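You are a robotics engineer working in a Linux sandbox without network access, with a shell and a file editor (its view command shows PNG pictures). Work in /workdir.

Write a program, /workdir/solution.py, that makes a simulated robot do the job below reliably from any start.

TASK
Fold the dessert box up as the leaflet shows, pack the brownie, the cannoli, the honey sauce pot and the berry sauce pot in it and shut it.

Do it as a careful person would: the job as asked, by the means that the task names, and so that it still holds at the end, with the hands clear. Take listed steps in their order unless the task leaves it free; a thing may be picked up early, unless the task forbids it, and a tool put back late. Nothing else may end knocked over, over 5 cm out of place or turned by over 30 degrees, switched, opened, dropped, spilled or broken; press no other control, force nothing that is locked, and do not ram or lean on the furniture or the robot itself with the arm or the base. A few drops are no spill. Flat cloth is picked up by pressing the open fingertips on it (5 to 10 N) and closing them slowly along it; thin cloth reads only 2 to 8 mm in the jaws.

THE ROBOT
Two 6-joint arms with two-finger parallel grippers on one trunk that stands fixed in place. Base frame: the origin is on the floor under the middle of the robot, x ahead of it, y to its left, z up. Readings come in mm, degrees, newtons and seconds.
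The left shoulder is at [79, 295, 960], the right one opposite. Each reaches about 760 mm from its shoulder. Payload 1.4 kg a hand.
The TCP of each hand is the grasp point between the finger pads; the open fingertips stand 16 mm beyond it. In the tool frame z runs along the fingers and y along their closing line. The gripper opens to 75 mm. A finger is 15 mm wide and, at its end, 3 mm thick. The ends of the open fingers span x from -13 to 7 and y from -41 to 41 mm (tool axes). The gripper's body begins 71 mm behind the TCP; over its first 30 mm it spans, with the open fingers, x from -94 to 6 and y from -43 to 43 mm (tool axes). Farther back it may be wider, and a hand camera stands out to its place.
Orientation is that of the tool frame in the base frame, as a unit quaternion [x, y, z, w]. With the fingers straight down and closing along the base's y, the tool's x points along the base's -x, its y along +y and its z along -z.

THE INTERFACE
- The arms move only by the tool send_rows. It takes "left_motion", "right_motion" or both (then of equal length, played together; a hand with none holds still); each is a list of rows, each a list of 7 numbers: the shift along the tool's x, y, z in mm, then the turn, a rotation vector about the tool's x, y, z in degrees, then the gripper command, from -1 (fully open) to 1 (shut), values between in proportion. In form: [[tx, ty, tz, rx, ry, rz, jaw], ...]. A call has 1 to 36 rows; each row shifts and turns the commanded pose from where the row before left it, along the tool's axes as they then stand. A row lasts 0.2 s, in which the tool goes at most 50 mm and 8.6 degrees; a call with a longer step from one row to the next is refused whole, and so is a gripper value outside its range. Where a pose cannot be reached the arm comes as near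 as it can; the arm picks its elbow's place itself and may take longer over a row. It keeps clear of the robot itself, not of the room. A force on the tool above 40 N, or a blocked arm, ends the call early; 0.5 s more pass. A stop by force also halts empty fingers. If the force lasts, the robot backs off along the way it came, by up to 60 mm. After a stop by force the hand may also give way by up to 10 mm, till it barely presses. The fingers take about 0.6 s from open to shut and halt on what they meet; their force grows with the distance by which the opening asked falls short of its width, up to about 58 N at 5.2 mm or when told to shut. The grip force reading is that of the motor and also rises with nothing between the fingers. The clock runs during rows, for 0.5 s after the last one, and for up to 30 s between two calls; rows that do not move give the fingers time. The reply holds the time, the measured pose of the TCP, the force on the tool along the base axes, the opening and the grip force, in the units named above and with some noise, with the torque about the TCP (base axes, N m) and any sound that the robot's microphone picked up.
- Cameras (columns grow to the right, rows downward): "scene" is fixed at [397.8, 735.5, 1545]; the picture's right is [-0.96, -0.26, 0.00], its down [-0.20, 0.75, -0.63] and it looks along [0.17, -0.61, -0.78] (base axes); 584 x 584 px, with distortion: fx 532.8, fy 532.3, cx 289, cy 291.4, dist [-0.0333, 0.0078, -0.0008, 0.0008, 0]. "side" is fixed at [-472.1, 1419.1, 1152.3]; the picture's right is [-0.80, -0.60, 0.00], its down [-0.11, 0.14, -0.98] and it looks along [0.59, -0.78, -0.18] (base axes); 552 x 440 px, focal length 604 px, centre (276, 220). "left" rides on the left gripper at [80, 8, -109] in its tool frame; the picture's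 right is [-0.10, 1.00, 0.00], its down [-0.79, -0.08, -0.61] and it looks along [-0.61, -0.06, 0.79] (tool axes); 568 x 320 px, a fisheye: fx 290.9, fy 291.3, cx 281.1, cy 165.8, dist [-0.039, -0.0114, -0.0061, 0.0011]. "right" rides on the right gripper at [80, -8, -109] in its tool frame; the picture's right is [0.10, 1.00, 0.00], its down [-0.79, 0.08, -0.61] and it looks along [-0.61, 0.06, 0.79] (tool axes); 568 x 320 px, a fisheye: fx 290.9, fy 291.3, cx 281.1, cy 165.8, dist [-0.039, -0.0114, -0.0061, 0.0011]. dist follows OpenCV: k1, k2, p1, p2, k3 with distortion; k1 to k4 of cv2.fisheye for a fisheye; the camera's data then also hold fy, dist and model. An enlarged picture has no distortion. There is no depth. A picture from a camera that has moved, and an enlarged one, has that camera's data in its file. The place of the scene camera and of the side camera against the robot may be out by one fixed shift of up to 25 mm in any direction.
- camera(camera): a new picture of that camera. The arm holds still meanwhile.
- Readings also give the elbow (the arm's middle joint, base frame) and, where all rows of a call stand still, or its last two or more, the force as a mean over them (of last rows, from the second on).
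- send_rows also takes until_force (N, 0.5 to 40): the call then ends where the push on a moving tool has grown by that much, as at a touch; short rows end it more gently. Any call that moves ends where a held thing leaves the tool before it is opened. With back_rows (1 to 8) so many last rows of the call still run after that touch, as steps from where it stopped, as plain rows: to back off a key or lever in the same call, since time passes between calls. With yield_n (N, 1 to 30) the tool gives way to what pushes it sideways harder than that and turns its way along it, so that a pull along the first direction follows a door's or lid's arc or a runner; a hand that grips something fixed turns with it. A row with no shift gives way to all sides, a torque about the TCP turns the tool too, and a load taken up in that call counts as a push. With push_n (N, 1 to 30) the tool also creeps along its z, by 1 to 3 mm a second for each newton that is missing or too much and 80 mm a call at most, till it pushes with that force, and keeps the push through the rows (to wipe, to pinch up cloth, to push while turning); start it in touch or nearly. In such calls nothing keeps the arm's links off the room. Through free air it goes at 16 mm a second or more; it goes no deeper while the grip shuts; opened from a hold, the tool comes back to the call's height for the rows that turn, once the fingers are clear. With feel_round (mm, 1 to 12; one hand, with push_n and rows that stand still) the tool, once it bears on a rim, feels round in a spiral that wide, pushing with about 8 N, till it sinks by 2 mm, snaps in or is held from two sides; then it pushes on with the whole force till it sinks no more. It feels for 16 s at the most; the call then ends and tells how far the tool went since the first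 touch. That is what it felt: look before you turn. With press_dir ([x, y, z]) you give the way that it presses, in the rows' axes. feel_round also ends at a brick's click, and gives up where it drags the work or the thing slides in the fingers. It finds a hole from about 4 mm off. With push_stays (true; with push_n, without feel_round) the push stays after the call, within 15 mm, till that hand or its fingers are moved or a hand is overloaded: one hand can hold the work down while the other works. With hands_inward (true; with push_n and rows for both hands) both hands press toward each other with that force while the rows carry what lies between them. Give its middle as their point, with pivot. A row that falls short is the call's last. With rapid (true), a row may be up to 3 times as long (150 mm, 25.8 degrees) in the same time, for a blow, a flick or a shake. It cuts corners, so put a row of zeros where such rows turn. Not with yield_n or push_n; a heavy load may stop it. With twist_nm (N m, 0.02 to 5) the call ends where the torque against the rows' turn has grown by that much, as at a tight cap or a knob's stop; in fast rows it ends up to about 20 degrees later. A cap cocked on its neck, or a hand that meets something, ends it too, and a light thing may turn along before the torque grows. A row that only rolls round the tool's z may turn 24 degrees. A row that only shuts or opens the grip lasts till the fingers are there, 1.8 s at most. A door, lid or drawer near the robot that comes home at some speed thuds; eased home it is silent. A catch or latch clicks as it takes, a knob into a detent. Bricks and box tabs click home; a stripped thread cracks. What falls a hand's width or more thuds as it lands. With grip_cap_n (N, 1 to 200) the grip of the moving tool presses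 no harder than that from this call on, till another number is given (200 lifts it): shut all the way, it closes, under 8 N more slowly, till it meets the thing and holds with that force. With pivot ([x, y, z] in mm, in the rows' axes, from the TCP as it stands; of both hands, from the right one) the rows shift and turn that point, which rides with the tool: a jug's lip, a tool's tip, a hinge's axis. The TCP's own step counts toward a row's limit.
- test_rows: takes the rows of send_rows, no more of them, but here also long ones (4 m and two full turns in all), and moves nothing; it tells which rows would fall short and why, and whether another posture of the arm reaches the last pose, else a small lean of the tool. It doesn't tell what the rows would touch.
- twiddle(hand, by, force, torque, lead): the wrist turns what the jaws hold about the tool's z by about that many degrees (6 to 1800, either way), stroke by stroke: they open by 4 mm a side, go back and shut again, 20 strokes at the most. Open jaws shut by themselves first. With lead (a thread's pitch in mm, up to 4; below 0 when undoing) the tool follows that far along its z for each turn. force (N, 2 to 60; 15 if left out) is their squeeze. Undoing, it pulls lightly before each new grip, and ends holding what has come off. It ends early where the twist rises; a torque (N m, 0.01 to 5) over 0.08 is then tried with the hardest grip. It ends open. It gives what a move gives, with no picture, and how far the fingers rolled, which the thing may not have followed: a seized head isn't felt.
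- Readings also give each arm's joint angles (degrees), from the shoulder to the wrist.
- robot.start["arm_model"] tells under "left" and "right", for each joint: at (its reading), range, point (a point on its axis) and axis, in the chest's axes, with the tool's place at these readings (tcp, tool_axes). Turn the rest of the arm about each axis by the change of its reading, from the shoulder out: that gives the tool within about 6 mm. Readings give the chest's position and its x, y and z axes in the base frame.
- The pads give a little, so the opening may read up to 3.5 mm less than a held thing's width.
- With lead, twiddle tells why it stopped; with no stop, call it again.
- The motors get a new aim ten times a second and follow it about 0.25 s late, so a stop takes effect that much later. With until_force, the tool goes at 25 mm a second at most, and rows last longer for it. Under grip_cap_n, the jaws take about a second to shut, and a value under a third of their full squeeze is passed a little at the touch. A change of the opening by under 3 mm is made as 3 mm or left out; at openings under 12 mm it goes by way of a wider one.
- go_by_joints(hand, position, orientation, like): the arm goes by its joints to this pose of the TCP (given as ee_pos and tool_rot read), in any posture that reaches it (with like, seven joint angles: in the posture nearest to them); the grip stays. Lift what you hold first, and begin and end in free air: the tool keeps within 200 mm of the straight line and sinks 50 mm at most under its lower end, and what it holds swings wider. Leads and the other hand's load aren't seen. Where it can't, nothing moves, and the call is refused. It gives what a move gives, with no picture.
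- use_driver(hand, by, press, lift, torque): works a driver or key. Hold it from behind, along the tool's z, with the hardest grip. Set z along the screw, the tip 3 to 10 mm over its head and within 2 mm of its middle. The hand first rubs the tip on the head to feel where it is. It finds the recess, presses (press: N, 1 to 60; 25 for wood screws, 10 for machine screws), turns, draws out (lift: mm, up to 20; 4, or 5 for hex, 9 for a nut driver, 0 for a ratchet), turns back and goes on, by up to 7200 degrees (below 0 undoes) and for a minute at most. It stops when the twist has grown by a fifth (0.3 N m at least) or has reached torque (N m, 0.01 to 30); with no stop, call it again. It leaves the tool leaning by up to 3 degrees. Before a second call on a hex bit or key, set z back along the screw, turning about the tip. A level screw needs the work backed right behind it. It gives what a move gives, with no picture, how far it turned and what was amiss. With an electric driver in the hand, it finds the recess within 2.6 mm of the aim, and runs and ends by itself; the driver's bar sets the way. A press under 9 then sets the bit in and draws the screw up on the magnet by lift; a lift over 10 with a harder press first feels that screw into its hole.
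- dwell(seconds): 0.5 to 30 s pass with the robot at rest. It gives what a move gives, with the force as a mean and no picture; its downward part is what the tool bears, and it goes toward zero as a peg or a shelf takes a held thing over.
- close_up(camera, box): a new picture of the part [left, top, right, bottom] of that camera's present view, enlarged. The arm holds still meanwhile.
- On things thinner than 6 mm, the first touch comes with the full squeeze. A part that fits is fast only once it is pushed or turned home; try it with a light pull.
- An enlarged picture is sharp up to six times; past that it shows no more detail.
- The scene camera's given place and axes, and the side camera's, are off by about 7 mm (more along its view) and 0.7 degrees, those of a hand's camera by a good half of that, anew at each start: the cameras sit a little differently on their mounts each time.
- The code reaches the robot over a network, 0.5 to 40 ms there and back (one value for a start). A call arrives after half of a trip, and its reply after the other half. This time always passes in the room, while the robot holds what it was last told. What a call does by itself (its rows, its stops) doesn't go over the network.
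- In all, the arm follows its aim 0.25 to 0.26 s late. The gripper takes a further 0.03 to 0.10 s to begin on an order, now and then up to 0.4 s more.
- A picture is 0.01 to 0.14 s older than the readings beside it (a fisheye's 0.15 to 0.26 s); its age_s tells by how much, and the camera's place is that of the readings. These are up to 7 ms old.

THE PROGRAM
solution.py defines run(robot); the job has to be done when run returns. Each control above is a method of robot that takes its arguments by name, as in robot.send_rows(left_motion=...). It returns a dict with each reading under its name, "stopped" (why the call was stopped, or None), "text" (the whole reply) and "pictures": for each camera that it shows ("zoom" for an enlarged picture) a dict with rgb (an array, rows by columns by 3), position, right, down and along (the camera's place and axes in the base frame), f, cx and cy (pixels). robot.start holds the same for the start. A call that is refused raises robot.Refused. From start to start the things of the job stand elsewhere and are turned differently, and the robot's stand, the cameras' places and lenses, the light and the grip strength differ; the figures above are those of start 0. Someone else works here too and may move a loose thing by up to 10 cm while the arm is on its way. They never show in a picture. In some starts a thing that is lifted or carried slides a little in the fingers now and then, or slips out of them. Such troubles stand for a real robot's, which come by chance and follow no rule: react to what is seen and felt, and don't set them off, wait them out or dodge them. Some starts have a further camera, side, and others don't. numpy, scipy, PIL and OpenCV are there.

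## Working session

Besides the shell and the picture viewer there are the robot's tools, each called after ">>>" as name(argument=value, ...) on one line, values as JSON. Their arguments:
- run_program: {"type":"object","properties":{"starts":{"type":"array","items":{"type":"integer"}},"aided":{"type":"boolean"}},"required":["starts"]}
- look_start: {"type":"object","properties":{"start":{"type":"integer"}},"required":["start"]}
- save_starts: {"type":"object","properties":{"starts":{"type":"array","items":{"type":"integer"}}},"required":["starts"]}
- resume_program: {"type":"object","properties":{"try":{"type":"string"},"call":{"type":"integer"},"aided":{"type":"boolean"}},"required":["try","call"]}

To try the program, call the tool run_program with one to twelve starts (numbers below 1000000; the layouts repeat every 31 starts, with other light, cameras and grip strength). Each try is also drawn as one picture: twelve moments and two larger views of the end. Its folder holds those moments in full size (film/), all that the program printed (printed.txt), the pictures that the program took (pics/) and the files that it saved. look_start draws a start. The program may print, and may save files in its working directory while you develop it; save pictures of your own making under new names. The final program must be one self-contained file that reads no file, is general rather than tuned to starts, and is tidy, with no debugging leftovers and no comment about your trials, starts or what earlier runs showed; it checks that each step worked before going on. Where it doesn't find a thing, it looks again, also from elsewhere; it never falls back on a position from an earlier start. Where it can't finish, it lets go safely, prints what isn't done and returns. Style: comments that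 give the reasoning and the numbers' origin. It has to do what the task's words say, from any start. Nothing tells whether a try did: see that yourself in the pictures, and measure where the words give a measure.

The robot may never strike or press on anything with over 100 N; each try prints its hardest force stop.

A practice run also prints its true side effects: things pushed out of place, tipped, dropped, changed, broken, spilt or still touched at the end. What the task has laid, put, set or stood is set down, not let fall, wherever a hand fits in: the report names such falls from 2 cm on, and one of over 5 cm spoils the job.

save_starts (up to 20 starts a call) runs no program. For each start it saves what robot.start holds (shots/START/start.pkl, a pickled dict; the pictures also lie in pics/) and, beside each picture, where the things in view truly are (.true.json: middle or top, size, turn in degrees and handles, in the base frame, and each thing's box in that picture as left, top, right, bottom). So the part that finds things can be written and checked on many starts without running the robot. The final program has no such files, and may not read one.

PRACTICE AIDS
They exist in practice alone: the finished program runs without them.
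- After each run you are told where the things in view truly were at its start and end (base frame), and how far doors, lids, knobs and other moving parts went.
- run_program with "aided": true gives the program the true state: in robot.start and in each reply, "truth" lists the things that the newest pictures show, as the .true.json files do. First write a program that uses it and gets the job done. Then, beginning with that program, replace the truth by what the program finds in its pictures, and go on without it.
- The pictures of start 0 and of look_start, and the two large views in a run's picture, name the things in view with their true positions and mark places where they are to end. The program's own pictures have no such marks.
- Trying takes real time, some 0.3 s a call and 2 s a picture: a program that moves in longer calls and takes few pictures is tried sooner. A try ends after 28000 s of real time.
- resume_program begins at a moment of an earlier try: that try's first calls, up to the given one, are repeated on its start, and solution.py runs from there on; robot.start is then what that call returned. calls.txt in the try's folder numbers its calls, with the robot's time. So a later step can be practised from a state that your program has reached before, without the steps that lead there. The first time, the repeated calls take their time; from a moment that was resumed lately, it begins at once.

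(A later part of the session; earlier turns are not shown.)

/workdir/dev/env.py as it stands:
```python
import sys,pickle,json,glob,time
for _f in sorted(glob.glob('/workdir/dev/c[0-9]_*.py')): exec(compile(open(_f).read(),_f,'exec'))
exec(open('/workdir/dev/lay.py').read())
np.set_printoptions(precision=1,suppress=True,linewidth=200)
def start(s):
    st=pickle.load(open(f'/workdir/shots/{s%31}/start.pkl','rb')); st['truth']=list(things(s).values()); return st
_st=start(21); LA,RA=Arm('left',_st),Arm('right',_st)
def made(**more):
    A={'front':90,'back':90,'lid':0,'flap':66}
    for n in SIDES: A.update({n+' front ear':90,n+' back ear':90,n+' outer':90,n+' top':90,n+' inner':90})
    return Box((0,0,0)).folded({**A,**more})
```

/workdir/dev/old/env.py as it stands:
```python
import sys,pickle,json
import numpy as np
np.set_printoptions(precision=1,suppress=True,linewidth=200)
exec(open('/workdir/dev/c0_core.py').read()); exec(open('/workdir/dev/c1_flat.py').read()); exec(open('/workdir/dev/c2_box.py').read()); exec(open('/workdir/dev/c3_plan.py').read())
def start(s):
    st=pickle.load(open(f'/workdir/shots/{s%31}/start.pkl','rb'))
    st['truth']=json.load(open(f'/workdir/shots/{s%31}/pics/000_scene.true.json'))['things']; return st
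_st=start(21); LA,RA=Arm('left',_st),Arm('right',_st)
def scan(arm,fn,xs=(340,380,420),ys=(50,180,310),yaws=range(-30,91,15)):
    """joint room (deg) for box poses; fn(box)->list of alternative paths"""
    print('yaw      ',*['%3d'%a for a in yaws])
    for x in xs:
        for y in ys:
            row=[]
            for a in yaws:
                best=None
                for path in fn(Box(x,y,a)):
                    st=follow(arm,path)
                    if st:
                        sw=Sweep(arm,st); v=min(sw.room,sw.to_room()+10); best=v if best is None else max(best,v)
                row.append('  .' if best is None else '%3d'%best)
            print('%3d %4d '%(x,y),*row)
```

```bash
cd /workdir; cat dev/lg.py; cat dev/ds.py; cat dev/replay.py; cat dev/my.sh
```

```text
"""lg.py run start first last [l|r|lr] [finger dir e.g. -x]: per-call log in the true box frame"""
exec(open('/workdir/dev/env.py').read())
d=glob.glob('/workdir/runs/%03d_start%s'%(int(sys.argv[1]),sys.argv[2]))[0]; L=pickle.load(open(d+'/log.pkl','rb')); a,b=int(sys.argv[3]),int(sys.argv[4]); hands=sys.argv[5] if len(sys.argv)>5 else 'lr'
fin={'-x':-X,'x':X,'y':Y,'-y':-Y}.get(sys.argv[6]) if len(sys.argv)>6 else None
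SHORT={'front':'F','back':'B','lid':'lid','flap':'tk'}
for n in SIDES: SHORT.update({n+' '+v:n[0]+k for k,v in dict(fe='front ear',be='back ear',O='outer',T='top',I='inner',w='wing').items()})
T=L[-1].get('T')
if T is None: T=np.array([float(v) for v in re.search(r'T \[(.*?)\]',open(d+'/printed.txt').read())[1].split()])
st=start(int(sys.argv[2])); sp=glob.glob('/workdir/dev/ck/%s_*.pkl'%sys.argv[2]); st=pickle.load(open(sp[0],'rb'))['start'] if sp else st
A={n:Arm(n,st) for n in SIDES}; prev={}; pb=None; I=lambda v:'('+','.join('%d'%round(x) for x in v)+')'
for e in L:
    if e['n']<a-1 or e['n']>b: continue
    t=e['box']; box=Box((*(rot(Z,T[2])@(np.array([*t[:2],TABLE])-MIDDLE)+MIDDLE)[:2]+T[:2],t[3]+T[2])); out='%d %.0f %s:%d '%(e['n'],e['t'],*e['where'][0])
    for n,arm in A.items():
        if n[0] not in hands: continue
        arm.goal,arm.force,arm.gap,arm.errors=e['arms'][n]; arm.read(e['r']); g=arm.true(arm.goal)
        out+='%s%s e%s/%d f%s F%s w%.0f '%(n[0].upper(),I(box.tip(arm,fin)),I((arm.pose()[0]-g[0])@box.R),np.linalg.norm(rotvec(arm.pose()[1]@g[1].T)),I(arm.force[:3]@box.R),I(arm.felt@box.R),arm.width)
    cur='box%s%s'%(I(box.place),' t%s'%t[4] if t[4] else '')
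    if cur!=pb: out+=cur
    pb=cur; out+=''.join(' %s=%.0f'%(SHORT[k],v) for k,v in e['angles'].items() if abs(v-prev.get(k,v))>1.5)
    for k,v in e['angles'].items():
        if abs(v-prev.get(k,1e9))>1.5: prev[k]=v
    if e['n']>=a: print(out)
"""dataset helpers"""
exec(open('/workdir/dev/env.py').read())
SHORT={'front':'F','back':'B','lid':'lid','flap':'tk'}
for n in SIDES: SHORT.update({n+' '+v:n[0]+k for k,v in dict(fe='front ear',be='back ear',O='outer',T='top',I='inner',w='wing').items()})
def files(run,s='*'): return sorted(glob.glob('/workdir/runs/%03d_start%s/see*.pkl'%(run,s)))
class Rec:
    def __init__(s,f):
        d=pickle.load(open(f,'rb')); s.__dict__.update(d); s.f=f; s.tag=f.split('/')[-2][:3]+'/'+f.split('start')[1].replace('/see',':')[:-4]; st=d['state']; s.arms={}
        for n in SIDES: a=Arm.__new__(Arm); a.__dict__.update(st[n]); s.arms[n]=a
        s.prior=Box(*st['box']); s.views=[]
        for v in d['views']:
            w=View.__new__(View); w.__dict__.update(v); w.rgb=cv2.imdecode(v['png'],1); w.smooth=cv2.GaussianBlur(w.rgb.astype(np.float32),(0,0),0.7)
            if w.name in SIDES: w.arm=s.arms[w.name]
            s.views.append(w)
        if s.kind=='sense': s.true=Box(*d['true'])
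def draw(view,box,col=(255,0,0),im=None,k=1):
    im=cv2.resize(view.rgb,None,fx=k,fy=k,interpolation=cv2.INTER_CUBIC) if im is None else im
    for n in PANELS:
        px=view.project(box.on(n,EDGES[n][0]))
        for p in px[view.inside(px)]: cv2.circle(im,tuple(np.int32((p+.5)*k)),1,col,-1)
    return im
def sheet(ims,name='/tmp/m.png',cols=3,w=500):
    ims=[cv2.resize(i,(w,int(w*i.shape[0]/i.shape[1])),interpolation=cv2.INTER_AREA) for i in ims]; rows=[]
    for i in range(0,len(ims),cols):
        r=ims[i:i+cols]; H=max(x.shape[0] for x in r); r=[np.pad(x,((0,H-x.shape[0]),(0,0),(0,0))) for x in r]; r+=[np.zeros_like(r[0])]*(cols-len(r)); rows.append(np.hstack(r))
    cv2.imwrite(name,np.vstack(rows)[:,:,::-1])
"""replay look_round offline from a run's pics"""
exec(open('/workdir/dev/ds.py').read())
def pic(f):
    d=json.load(open(f[:-4]+'.json')); d['rgb']=cv2.imread(f)[:,:,::-1].copy(); return d
def pics(run,s): return sorted(glob.glob('/workdir/runs/%03d_start%d/pics/*.png'%(run,s)))
#!/bin/bash
# my.sh run start [from-heading]
f=/workdir/runs/$(printf %03d $1)_start$2/my.txt; echo "== $2"
sed -n "/^# ${3:-the}/,\$p" $f | sed 's/the commanded pose is now the.*//; s/(the readings are.*//; s/\[ */[/g; s/  */ /g; s/\. / /g; s/\.\]/]/g; s/off \[-\?[01] -\?[01] -\?[01]\] //; s/ until box//; s/stopped in row/row/' | grep -v '^trying again: row' | cut -c1-${W:-130} | uniq
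```

```bash
cd /workdir; for s in 0 21 6 1 9 28 24; do echo "=== $s"; dev/my.sh 068 $s "the right wall" | cut -c1-230 | head -24; done
```

```text
=== 0
== 0
=== 21
== 21
=== 6
== 6
=== 1
== 1
=== 9
== 9
=== 28
== 28
=== 24
== 24dev/my.sh: line 3: printf: 068: invalid octal number
sed: can't read /workdir/runs/006_start0/my.txt: No such file or directory
dev/my.sh: line 3: printf: 068: invalid octal number
sed: can't read /workdir/runs/006_start21/my.txt: No such file or directory
dev/my.sh: line 3: printf: 068: invalid octal number
sed: can't read /workdir/runs/006_start6/my.txt: No such file or directory
dev/my.sh: line 3: printf: 068: invalid octal number
sed: can't read /workdir/runs/006_start1/my.txt: No such file or directory
dev/my.sh: line 3: printf: 068: invalid octal number
sed: can't read /workdir/runs/006_start9/my.txt: No such file or directory
dev/my.sh: line 3: printf: 068: invalid octal number
sed: can't read /workdir/runs/006_start28/my.txt: No such file or directory
dev/my.sh: line 3: printf: 068: invalid octal number
sed: can't read /workdir/runs/006_start24/my.txt: No such file or directory
```

```bash
cd /workdir; for s in 0 21 6 1 9 28 24; do W=150 dev/my.sh 68 $s "the right wall" | head -19; done
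```

```text
== 0
# the right wall
 site (450,275,-16) 12/52 n6
 release box [456 247 14] off [-7 -4 1] F=52 B=87
 release box [451 269 -16] off [1 -6 -0] F=52
 arrange box [457 269 -15] off [7 -6 1] 
 [456 269 -16] B=86? rfe=0 rbe=89 rO=0 rT=0 rI=-0 call 259 t555
 [456 270 -16] B=82 rfe=91 rbe=89 rO=0 rT=0 rI=-0 call 272 t581
 [453 268 -16] off [-3 -0 -1] B=90 rfe=91? rbe=89? rO=48? rT=-0 rI=0 call 288 t609
 arrange box [453 268 -16] 
 [441 262 -17] off [0 -2 -0] B=90 rfe=91? rbe=89? rO=48? rT=45 rI=2 call 308 t637
 site (410,150,5) 14/32 n3
 arrange box [417 153 6] off [7 3 1] 
 !! 321 roll_side row 15 (right hand): the held thing left the tool; 
 [421 155 7] off [4 2 1] B=87 rfe=89 rbe=89 rO=51 rT=45 rI=64 call 334 t682
 !! 339 roll_side row 4 (right hand): the held thing left the tool; 
 !! 340 roll_side row 15 (right hand): the held thing left the tool; 
 !! 341 roll_side row 6 (right hand): the held thing left the tool; 
 [422 155 6] B=90 rfe=90 rbe=89 rO=86 rT=60 rI=73 call 354 t717
== 21
# the right wall
 site (420,255,-10) 11/119 n13
 release box [417 251 -10] off [-3 -4 -0] F=62 B=83
 arrange box [420 248 -11] off [-0 -7 -1] 
 [420 249 -11] B=86 rfe=-0 rbe=-44 rO=0 rT=-0 rI=0 call 161 t320
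 [420 249 -11] B=82 rfe=-0 rbe=90 rO=0 rT=-0 rI=0 call 177 t347
 [421 251 -11] off [1 2 0] B=82 rfe=82 rbe=90 rO=0 rT=-0 rI=0 call 191 t373
 [425 262 -10] off [4 10 1] B=90 rfe=90 rbe=90? rO=48? rT=37 rI=13 call 207 t401
 site (410,130,5) 11/90 n2
 arrange box [413 132 6] off [3 2 1] 
 !! 220 roll_side row 15 (right hand): the held thing left the tool; 
 [418 136 6] off [5 4 0] B=87 rfe=89 rbe=89 rO=85 rT=52 rI=70 call 233 t447
 !! 238 roll_side row 15 (right hand): the held thing left the tool; 
 !! 241 roll_side heard: click, click
 [427 140 7] off [9 4 1] B=88 rfe=90 rbe=90 rO=90 rT=81 rI=98 call 249 t476
# the left wall
 release box [426 144 8] off [-1 4 1] F=90
 arrange box [428 146 7] off [1 6 0] 
== 6
# the right wall
 site (450,275,-16) 2/66 n25
 release box [440 266 -15] off [-10 -9 1] F=52 B=87
 arrange box [448 269 -17] off [-2 -6 -1] 
 [448 269 -17] B=87? rfe=-0 rbe=92 rO=0 rT=-0 rI=0 call 166 t338
 [449 269 -17] B=82 rfe=92 rbe=92 rO=0 rT=-0 rI=0 call 180 t364
 [444 268 -17] off [-2 1 -1] B=91 rfe=92? rbe=92? rO=48? rT=44 rI=16 call 196 t391
 site (410,130,5) 12/35 n2
 arrange box [415 133 5] off [5 3 0] 
 [417 135 6] off [2 2 1] B=86 rfe=90 rbe=90 rO=90 rT=70 rI=109 call 220 t438
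 site (380,190,-1) -5/121 n60
 arrange box [385 182 -3] off [5 -8 -2] 
 [roll_side -5]
 !! 235 roll_side heard: click, click
 [390 190 -2] off [5 8 1] B=88 rfe=90 rbe=90 rO=90 rT=92 rI=87 call 242 t485
# the left wall
 release box [388 188 -3] off [-2 -2 -1] F=90
 release box [391 189 -3] F=90
== 1
# the right wall
 site (450,315,-10) 9/94 n12
 release box [448 312 -10] off [-2 -3 -0] F=60 B=83
 arrange box [452 313 -10] off [2 -2 -0] 
 [452 313 -10] B=85 rfe=-0 rbe=-44 rO=0 rT=-0 rI=0 call 159 t316
 [451 313 -10] B=83 rfe=-0 rbe=93 rO=0 rT=-0 rI=0 call 174 t342
 [451 313 -10] B=83 rfe=100 rbe=93 rO=0 rT=-0 rI=0 call 187 t369
 [457 328 -8] off [8 13 2] B=85 rfe=96 rbe=93? rO=49 rT=51 rI=8 call 203 t397
 site (410,130,5) 12/33 n2
 arrange box [421 133 6] off [11 3 1] 
 [423 135 6] off [2 2 0] B=86 rfe=90 rbe=90 rO=90 rT=66 rI=70 call 227 t442
 [430 138 8] off [7 3 2] B=85 rfe=90 rbe=90 rO=90 rT=62 rI=70 call 243 t470
 [440 143 9] off [10 5 1] B=85 rfe=90 rbe=90 rO=90 rT=70 rI=108 call 259 t499
 site (425,170,-7) -4/100 n60
 arrange box [430 165 -8] off [5 -5 -1] 
 [roll_side -4]
 [435 171 -7] off [5 6 1] B=85 rfe=90 rbe=90 rO=90 rT=70 rI=109 call 283 t550
 [roll_side -5]
== 9
# the right wall
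 site (405,335,-4) 12/125 n21
 release box [394 325 -4] off [-11 -10 0] F=62 B=83
 arrange box [400 334 -4] off [-5 -1 0] 
 [400 334 -4] B=82 rfe=-0 rbe=92 rO=0 rT=-0 rI=0 call 159 t308
 [400 334 -4] B=82 rfe=103 rbe=92 rO=0 rT=-0 rI=0 call 175 t337
 [397 333 -4] B=87 rfe=102 rbe=92? rO=46 rT=48 rI=14 call 191 t365
 site (410,130,5) 11/24 n2
 arrange box [409 132 6] off [-1 2 1] 
 !! 204 roll_side row 15 (right hand): the held thing left the tool; 
 !! 207 roll_side heard: click, click
 [414 136 6] off [5 4 0] B=88 rfe=90 rbe=90 rO=90 rT=92 rI=87 call 215 t409
# the left wall
 release box [410 137 7] off [-4 1 1] F=90
 arrange box [411 141 7] off [-3 5 1] 
 [411 141 7] B=88 lfe=0? lbe=-41 lO=0 lT=-0 lI=0 call 251 t471
 [411 141 7] B=88 lfe=0 lbe=-41 lO=0 lT=-0 lI=-0 call 267 t503
 [411 140 7] B=88 lfe=0? lbe=-41 lO=0 lT=-0 lI=-0 call 283 t536
== 28
# the right wall
 site (420,335,-4) 8/88 n12
 release box [411 334 -5] off [-9 -1 -1] F=60 B=84
 arrange box [416 331 -5] off [-4 -4 -1] 
 [415 330 -5] B=85? rfe=-0 rbe=98 rO=0 rT=-0 rI=0 call 228 t479
 [416 331 -4] B=85? rfe=103 rbe=98 rO=0 rT=-0 rI=0 call 242 t506
 [413 331 -4] B=88 rfe=103? rbe=98? rO=48? rT=45 rI=5 call 258 t535
 site (410,150,5) 12/36 n4
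 arrange box [408 147 5] off [-2 -3 0] 
 !! 271 roll_side row 15 (right hand): the held thing left the tool; 
 [418 155 5] off [10 8 0] B=88 rfe=90 rbe=90 rO=90 rT=70 rI=109 call 284 t583
 site (365,190,5) -5/31 n60
 arrange box [366 190 4] 
 [roll_side -5]
 !! 299 roll_side heard: click, click
 [375 198 5] off [8 8 1] B=88 rfe=90 rbe=90 rO=90 rT=91 rI=88 call 306 t631
# the left wall
 release box [376 198 4] F=90
== 24
# the right wall
 site (420,255,-4) 11/116 n11
 release box [409 258 -3] off [-11 3 1] F=62 B=84
 arrange box [410 254 -4] off [-10 -1 0] 
 [410 254 -4] B=85 rfe=0 rbe=-46 rO=0 rT=-0 rI=0 call 200 t400
 [409 253 -5] B=83 rfe=0 rbe=97 rO=0 rT=-0 rI=0 call 216 t427
 [411 255 -4] off [2 2 1] B=83 rfe=88 rbe=97 rO=0 rT=-0 rI=0 call 229 t451
 [410 261 -2] off [3 4 2] B=90 rfe=88 rbe=97? rO=48? rT=38 rI=21 call 245 t479
 site (410,130,5) 12/90 n2
 arrange box [415 135 6] off [5 5 1] 
 !! 258 roll_side row 14 (right hand): the held thing left the tool; 
 [419 139 7] off [4 3 1] B=87 rfe=88 rbe=90 rO=52 rT=51 rI=65 call 271 t524
 !! 281 roll_side row 8 (right hand): the force on the tool passed its limit at 40 N 
 [427 146 9] off [8 7 2] B=92 rfe=88 rbe=97 rO=72 rT=24 rI=74 call 289 t556
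 arrange box [427 146 9] 
 [449 164 13] off [22 18 4] B=85 rfe=82 rbe=80 rO=8 rT=22 rI=71 call 311 t587
 site (435,255,-4) 11/131 n16
 arrange box [436 248 -5] off [1 -7 -1] 
```

```bash
cd /workdir; python3 dev/lg.py 68 9 197 210 r -y | cut -c1-170; echo; python3 dev/lg.py 68 21 214 243 r -y| cut -c1-170; echo; python3 dev/lg.py 68 1 209 255 r -y| cut -c1-170
```

```text
200 385 travel:922 R(21,-218,91) e(-3,-2,-4)/0 f(0,0,0) F(0,0,2) w75 box(409,132,6)
201 387 roll_side:1664 R(21,-208,58) e(-3,-2,-3)/0 f(0,0,0) F(1,-1,3) w75 
202 389 roll_side:1665 R(16,-124,41) e(-7,-4,-9)/1 f(0,1,-2) F(-5,-4,2) w75  rO=85 rT=69 rI=17
203 390 roll_side:1665 R(14,-114,45) e(-1,0,2)/1 f(0,0,-2) F(-5,-6,6) w70  rO=89 rT=72 rI=21
204 394 roll_side:1666 R(26,-110,14) e(-9,-5,-2)/1 f(0,4,-1) F(0,0,1) w31 box(410,133,6) rfe=93 rI=90
205 396 roll_side:1666 R(27,-109,14) e(-6,-2,-3)/1 f(0,4,-1) F(-8,-10,4) w31 box(412,134,6)
206 398 roll_side:1668 R(28,-108,14) e(-3,0,-1)/1 f(0,1,3) F(5,5,-3) w8 box(413,136,6) rfe=90 rT=68 rI=112 rbe=90
207 400 roll_side:1676 R(35,-107,18) e(-1,4,3)/2 f(9,-1,-22) F(-9,-4,29) w10  rO=90 rT=92 rI=89
208 403 roll_side:1678 R(-29,-120,84) e(-1,0,-3)/0 f(0,0,0) F(5,4,-2) w34 box(414,136,6) rI=87 B=88
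209 404 regain:311 R(-30,-120,84) e(-1,0,-3)/0 f(0,0,0) F(0,0,-1) w34 
210 408 travel:922 R(-88,-149,215) e(-2,1,-1)/0 f(0,0,0) F(1,1,-1) w75 

216 420 travel:922 R(21,-227,90) e(-3,-2,-3)/0 f(0,0,0) F(1,0,2) w75 box(413,132,6)
217 421 roll_side:1664 R(22,-218,59) e(-1,-3,-3)/0 f(0,0,0) F(0,-1,3) w75 box(414,132,6)
218 423 roll_side:1665 R(15,-123,41) e(-7,-3,-9)/1 f(0,1,-2) F(-5,-4,3) w75  rO=83 rT=61 rI=20
219 425 roll_side:1665 R(10,-115,41) e(-4,-1,-4)/1 f(0,0,-2) F(-5,-4,5) w70  rO=90 rT=69 rI=25
220 429 roll_side:1666 R(23,-108,15) e(-11,-3,-1)/2 f(0,4,-1) F(0,0,1) w30 box(415,133,6) rT=65 rI=95
221 431 roll_side:1666 R(25,-106,14) e(-8,-1,-2)/1 f(0,4,-1) F(-7,-8,5) w31 box(416,133,6)
222 432 roll_side:1668 R(27,-106,13) e(-3,2,-2)/1 f(0,1,3) F(6,4,-4) w8 box(418,136,6) rT=62 rI=118
223 435 roll_side:1676 R(29,-103,14) e(-5,6,-2)/4 f(9,-1,-22) F(-11,-7,29) w10  rT=68 rI=112
224 437 roll_side:1676 R(33,-107,18) e(-1,15,2)/2 f(9,-1,-22) F(-12,-2,25) w34  rT=77 rI=82
225 438 roll_side:1676 R(32,-108,19) e(0,15,2)/2 f(12,-2,-30) F(-13,0,28) w34 box(419,136,6) rI=85
226 441 roll_side:1678 R(-28,-119,85) e(1,0,-2)/0 f(0,0,0) F(5,3,-1) w34 box(418,136,6) rO=86 rT=54 rI=72
227 442 regain:311 R(-27,-120,84) e(1,-1,-3)/0 f(0,0,0) F(1,0,-1) w34 
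228 446 travel:922 R(-85,-150,214) e(-1,0,-2)/0 f(0,0,0) F(0,2,-4) w75  rT=52
233 447 mark:1950 R(-85,-150,214) e(-1,0,-2)/0 f(0,0,0) F(-1,1,-4) w75 
234 453 travel:922 R(12,-108,51) e(-2,-1,-4)/0 f(0,0,0) F(-4,-4,1) w75  rT=50 rI=69
235 454 roll_side:1664 R(12,-111,14) e(-2,0,-2)/0 f(0,0,0) F(0,1,2) w75 
236 456 roll_side:1665 R(6,-125,38) e(-6,-5,-12)/2 f(0,1,-2) F(-5,-4,1) w75 
237 457 roll_side:1665 R(-3,-123,34) e(-7,-8,-11)/2 f(0,0,-1) F(-5,-5,1) w70 
238 461 roll_side:1666 R(8,-109,7) e(-23,-2,-9)/5 f(0,4,-1) F(0,-1,2) w30 box(421,138,7) rfe=90 rO=90 rT=58 rI=103
239 463 roll_side:1666 R(12,-107,9) e(-16,0,-8)/3 f(0,4,-1) F(-8,-7,4) w32 box(425,138,7) rI=101
240 465 roll_side:1668 R(16,-108,10) e(-10,0,-5)/2 f(0,1,3) F(4,7,-3) w8 box(426,140,7) rT=63 rI=117
241 467 roll_side:1676 R(18,-103,15) e(-11,8,-1)/4 f(9,-1,-22) F(-7,-2,21) w9 box(427,140,7) t1 lfe=-2 rT=81 rI=99
242 470 roll_side:1678 R(-34,-118,86) e(1,1,-1)/0 f(0,0,0) F(5,4,-2) w34 box(427,140,7) F=91
243 471 regain:311 R(-34,-120,84) e(1,-1,-3)/0 f(0,0,0) F(0,0,0) w34 

212 418 travel:922 R(20,-213,95) e(-4,1,-2)/0 f(0,0,0) F(0,0,2) w75 box(421,133,6)
213 419 roll_side:1664 R(22,-205,61) e(-1,-1,-2)/0 f(0,0,0) F(1,-1,3) w75 
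214 421 roll_side:1665 R(16,-124,41) e(-6,-4,-9)/1 f(0,1,-2) F(-5,-4,3) w75  rO=89 rT=71 rI=10
215 422 roll_side:1665 R(17,-114,45) e(2,0,2)/1 f(0,0,-2) F(-5,-6,6) w70  rT=75 rI=18
216 426 roll_side:1666 R(25,-110,21) e(-10,-4,4)/2 f(0,4,-1) F(-3,-5,8) w33 box(422,134,6) rfe=94 rT=72 rI=87
217 428 roll_side:1668 R(29,-109,17) e(-5,-2,2)/0 f(0,1,3) F(2,3,-2) w8 box(423,135,6) rfe=90 rT=67 rI=113
218 430 roll_side:1676 R(33,-106,23) e(-5,5,7)/4 f(9,-1,-22) F(-6,-2,21) w9  rT=69 rI=111
219 432 roll_side:1676 R(38,-113,26) e(1,11,10)/2 f(9,-1,-22) F(-13,0,28) w34  rI=109
220 433 roll_side:1676 R(37,-116,24) e(1,10,7)/1 f(12,-2,-30) F(-13,1,28) w34 
221 436 roll_side:1678 R(-25,-121,85) e(0,-1,-2)/0 f(0,0,0) F(5,5,-3) w34 
222 440 travel:922 R(-84,-146,213) e(-2,2,-3)/0 f(0,0,0) F(1,2,-2) w75  rT=66 rI=70
227 442 mark:1950 R(-83,-147,213) e(-2,1,-3)/0 f(0,0,0) F(1,2,-3) w75  rI=68
228 447 travel:922 R(10,-108,35) e(-4,-4,-3)/1 f(0,0,0) F(-4,-4,2) w75  rT=61 rI=66
229 448 roll_side:1664 R(9,-113,6) e(-5,-2,5)/1 f(0,0,0) F(-3,-4,8) w74  rO=87
230 450 roll_side:1665 R(4,-126,39) e(-9,-6,-11)/1 f(0,1,-2) F(0,-1,2) w75 
231 451 roll_side:1665 R(0,-121,36) e(-4,-8,-10)/1 f(0,0,-2) F(-5,-4,2) w70 box(423,134,6) rT=59
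232 455 roll_side:1666 R(10,-110,11) e(-23,-4,-5)/5 f(0,4,-1) F(-4,-2,10) w32 box(425,136,7) rO=90 rfe=95 rT=63 rI=97 rbe=93
233 457 roll_side:1668 R(12,-111,14) e(-14,-2,-1)/3 f(0,1,3) F(4,5,0) w9 box(429,139,8) rfe=90 rI=116 rbe=90
234 459 roll_side:1676 R(16,-107,20) e(-13,6,5)/5 f(9,-1,-22) F(-7,-2,24) w10 box(430,138,8) rT=70 rI=110
235 461 roll_side:1676 R(21,-115,22) e(-7,11,5)/0 f(9,-1,-22) F(-15,0,28) w34  rI=109
236 462 roll_side:1676 R(21,-116,22) e(-7,12,5)/1 f(12,-2,-30) F(-16,0,30) w34 
237 465 roll_side:1678 R(-35,-122,83) e(-1,-2,-4)/0 f(0,0,0) F(6,3,-2) w34 
238 469 travel:922 R(-22,-145,238) e(-1,0,-3)/0 f(0,0,0) F(-1,1,-4) w74  rT=62 rI=70
243 470 mark:1950 R(-22,-145,238) e(-1,0,-3)/0 f(0,0,0) F(0,1,-3) w74 
244 476 travel:922 R(10,-108,38) e(-3,-4,-2)/1 f(0,0,0) F(-6,-3,3) w74  rO=87 rT=59
245 477 roll_side:1664 R(10,-113,6) e(-4,-3,3)/0 f(0,0,0) F(-1,-2,7) w74  rI=68
246 478 roll_side:1665 R(7,-120,37) e(-6,0,-13)/0 f(0,1,-2) F(0,0,0) w74 
247 480 roll_side:1665 R(-3,-129,29) e(-7,-13,-16)/3 f(-1,-2,0) F(-4,-2,1) w71 
248 484 roll_side:1666 R(6,-110,11) e(-26,-2,-6)/5 f(0,4,-1) F(-7,-4,8) w33 box(432,140,9) rO=90 rfe=95 rT=63 rI=96 rbe=93
249 486 roll_side:1668 R(8,-110,13) e(-16,0,-2)/3 f(0,1,3) F(4,5,1) w8 box(438,144,10) t1 rfe=90 rI=117 rbe=90
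250 488 roll_side:1676 R(13,-107,22) e(-15,5,6)/5 f(9,-1,-22) F(-8,-3,24) w9 box(440,143,9) t1 rT=70 rI=110
251 489 roll_side:1676 R(19,-115,20) e(-8,10,4)/1 f(9,-1,-22) F(-15,0,28) w34 box(440,143,9) F=90 rI=108
252 491 roll_side:1676 R(19,-117,23) e(-7,10,5)/1 f(12,-2,-30) F(-15,1,30) w34 
253 494 roll_side:1678 R(-36,-122,83) e(0,-2,-4)/0 f(0,0,0) F(5,3,-2) w34 
254 498 travel:922 R(-27,-143,240) e(1,3,-2)/0 f(0,0,0) F(2,3,-1) w74 
```

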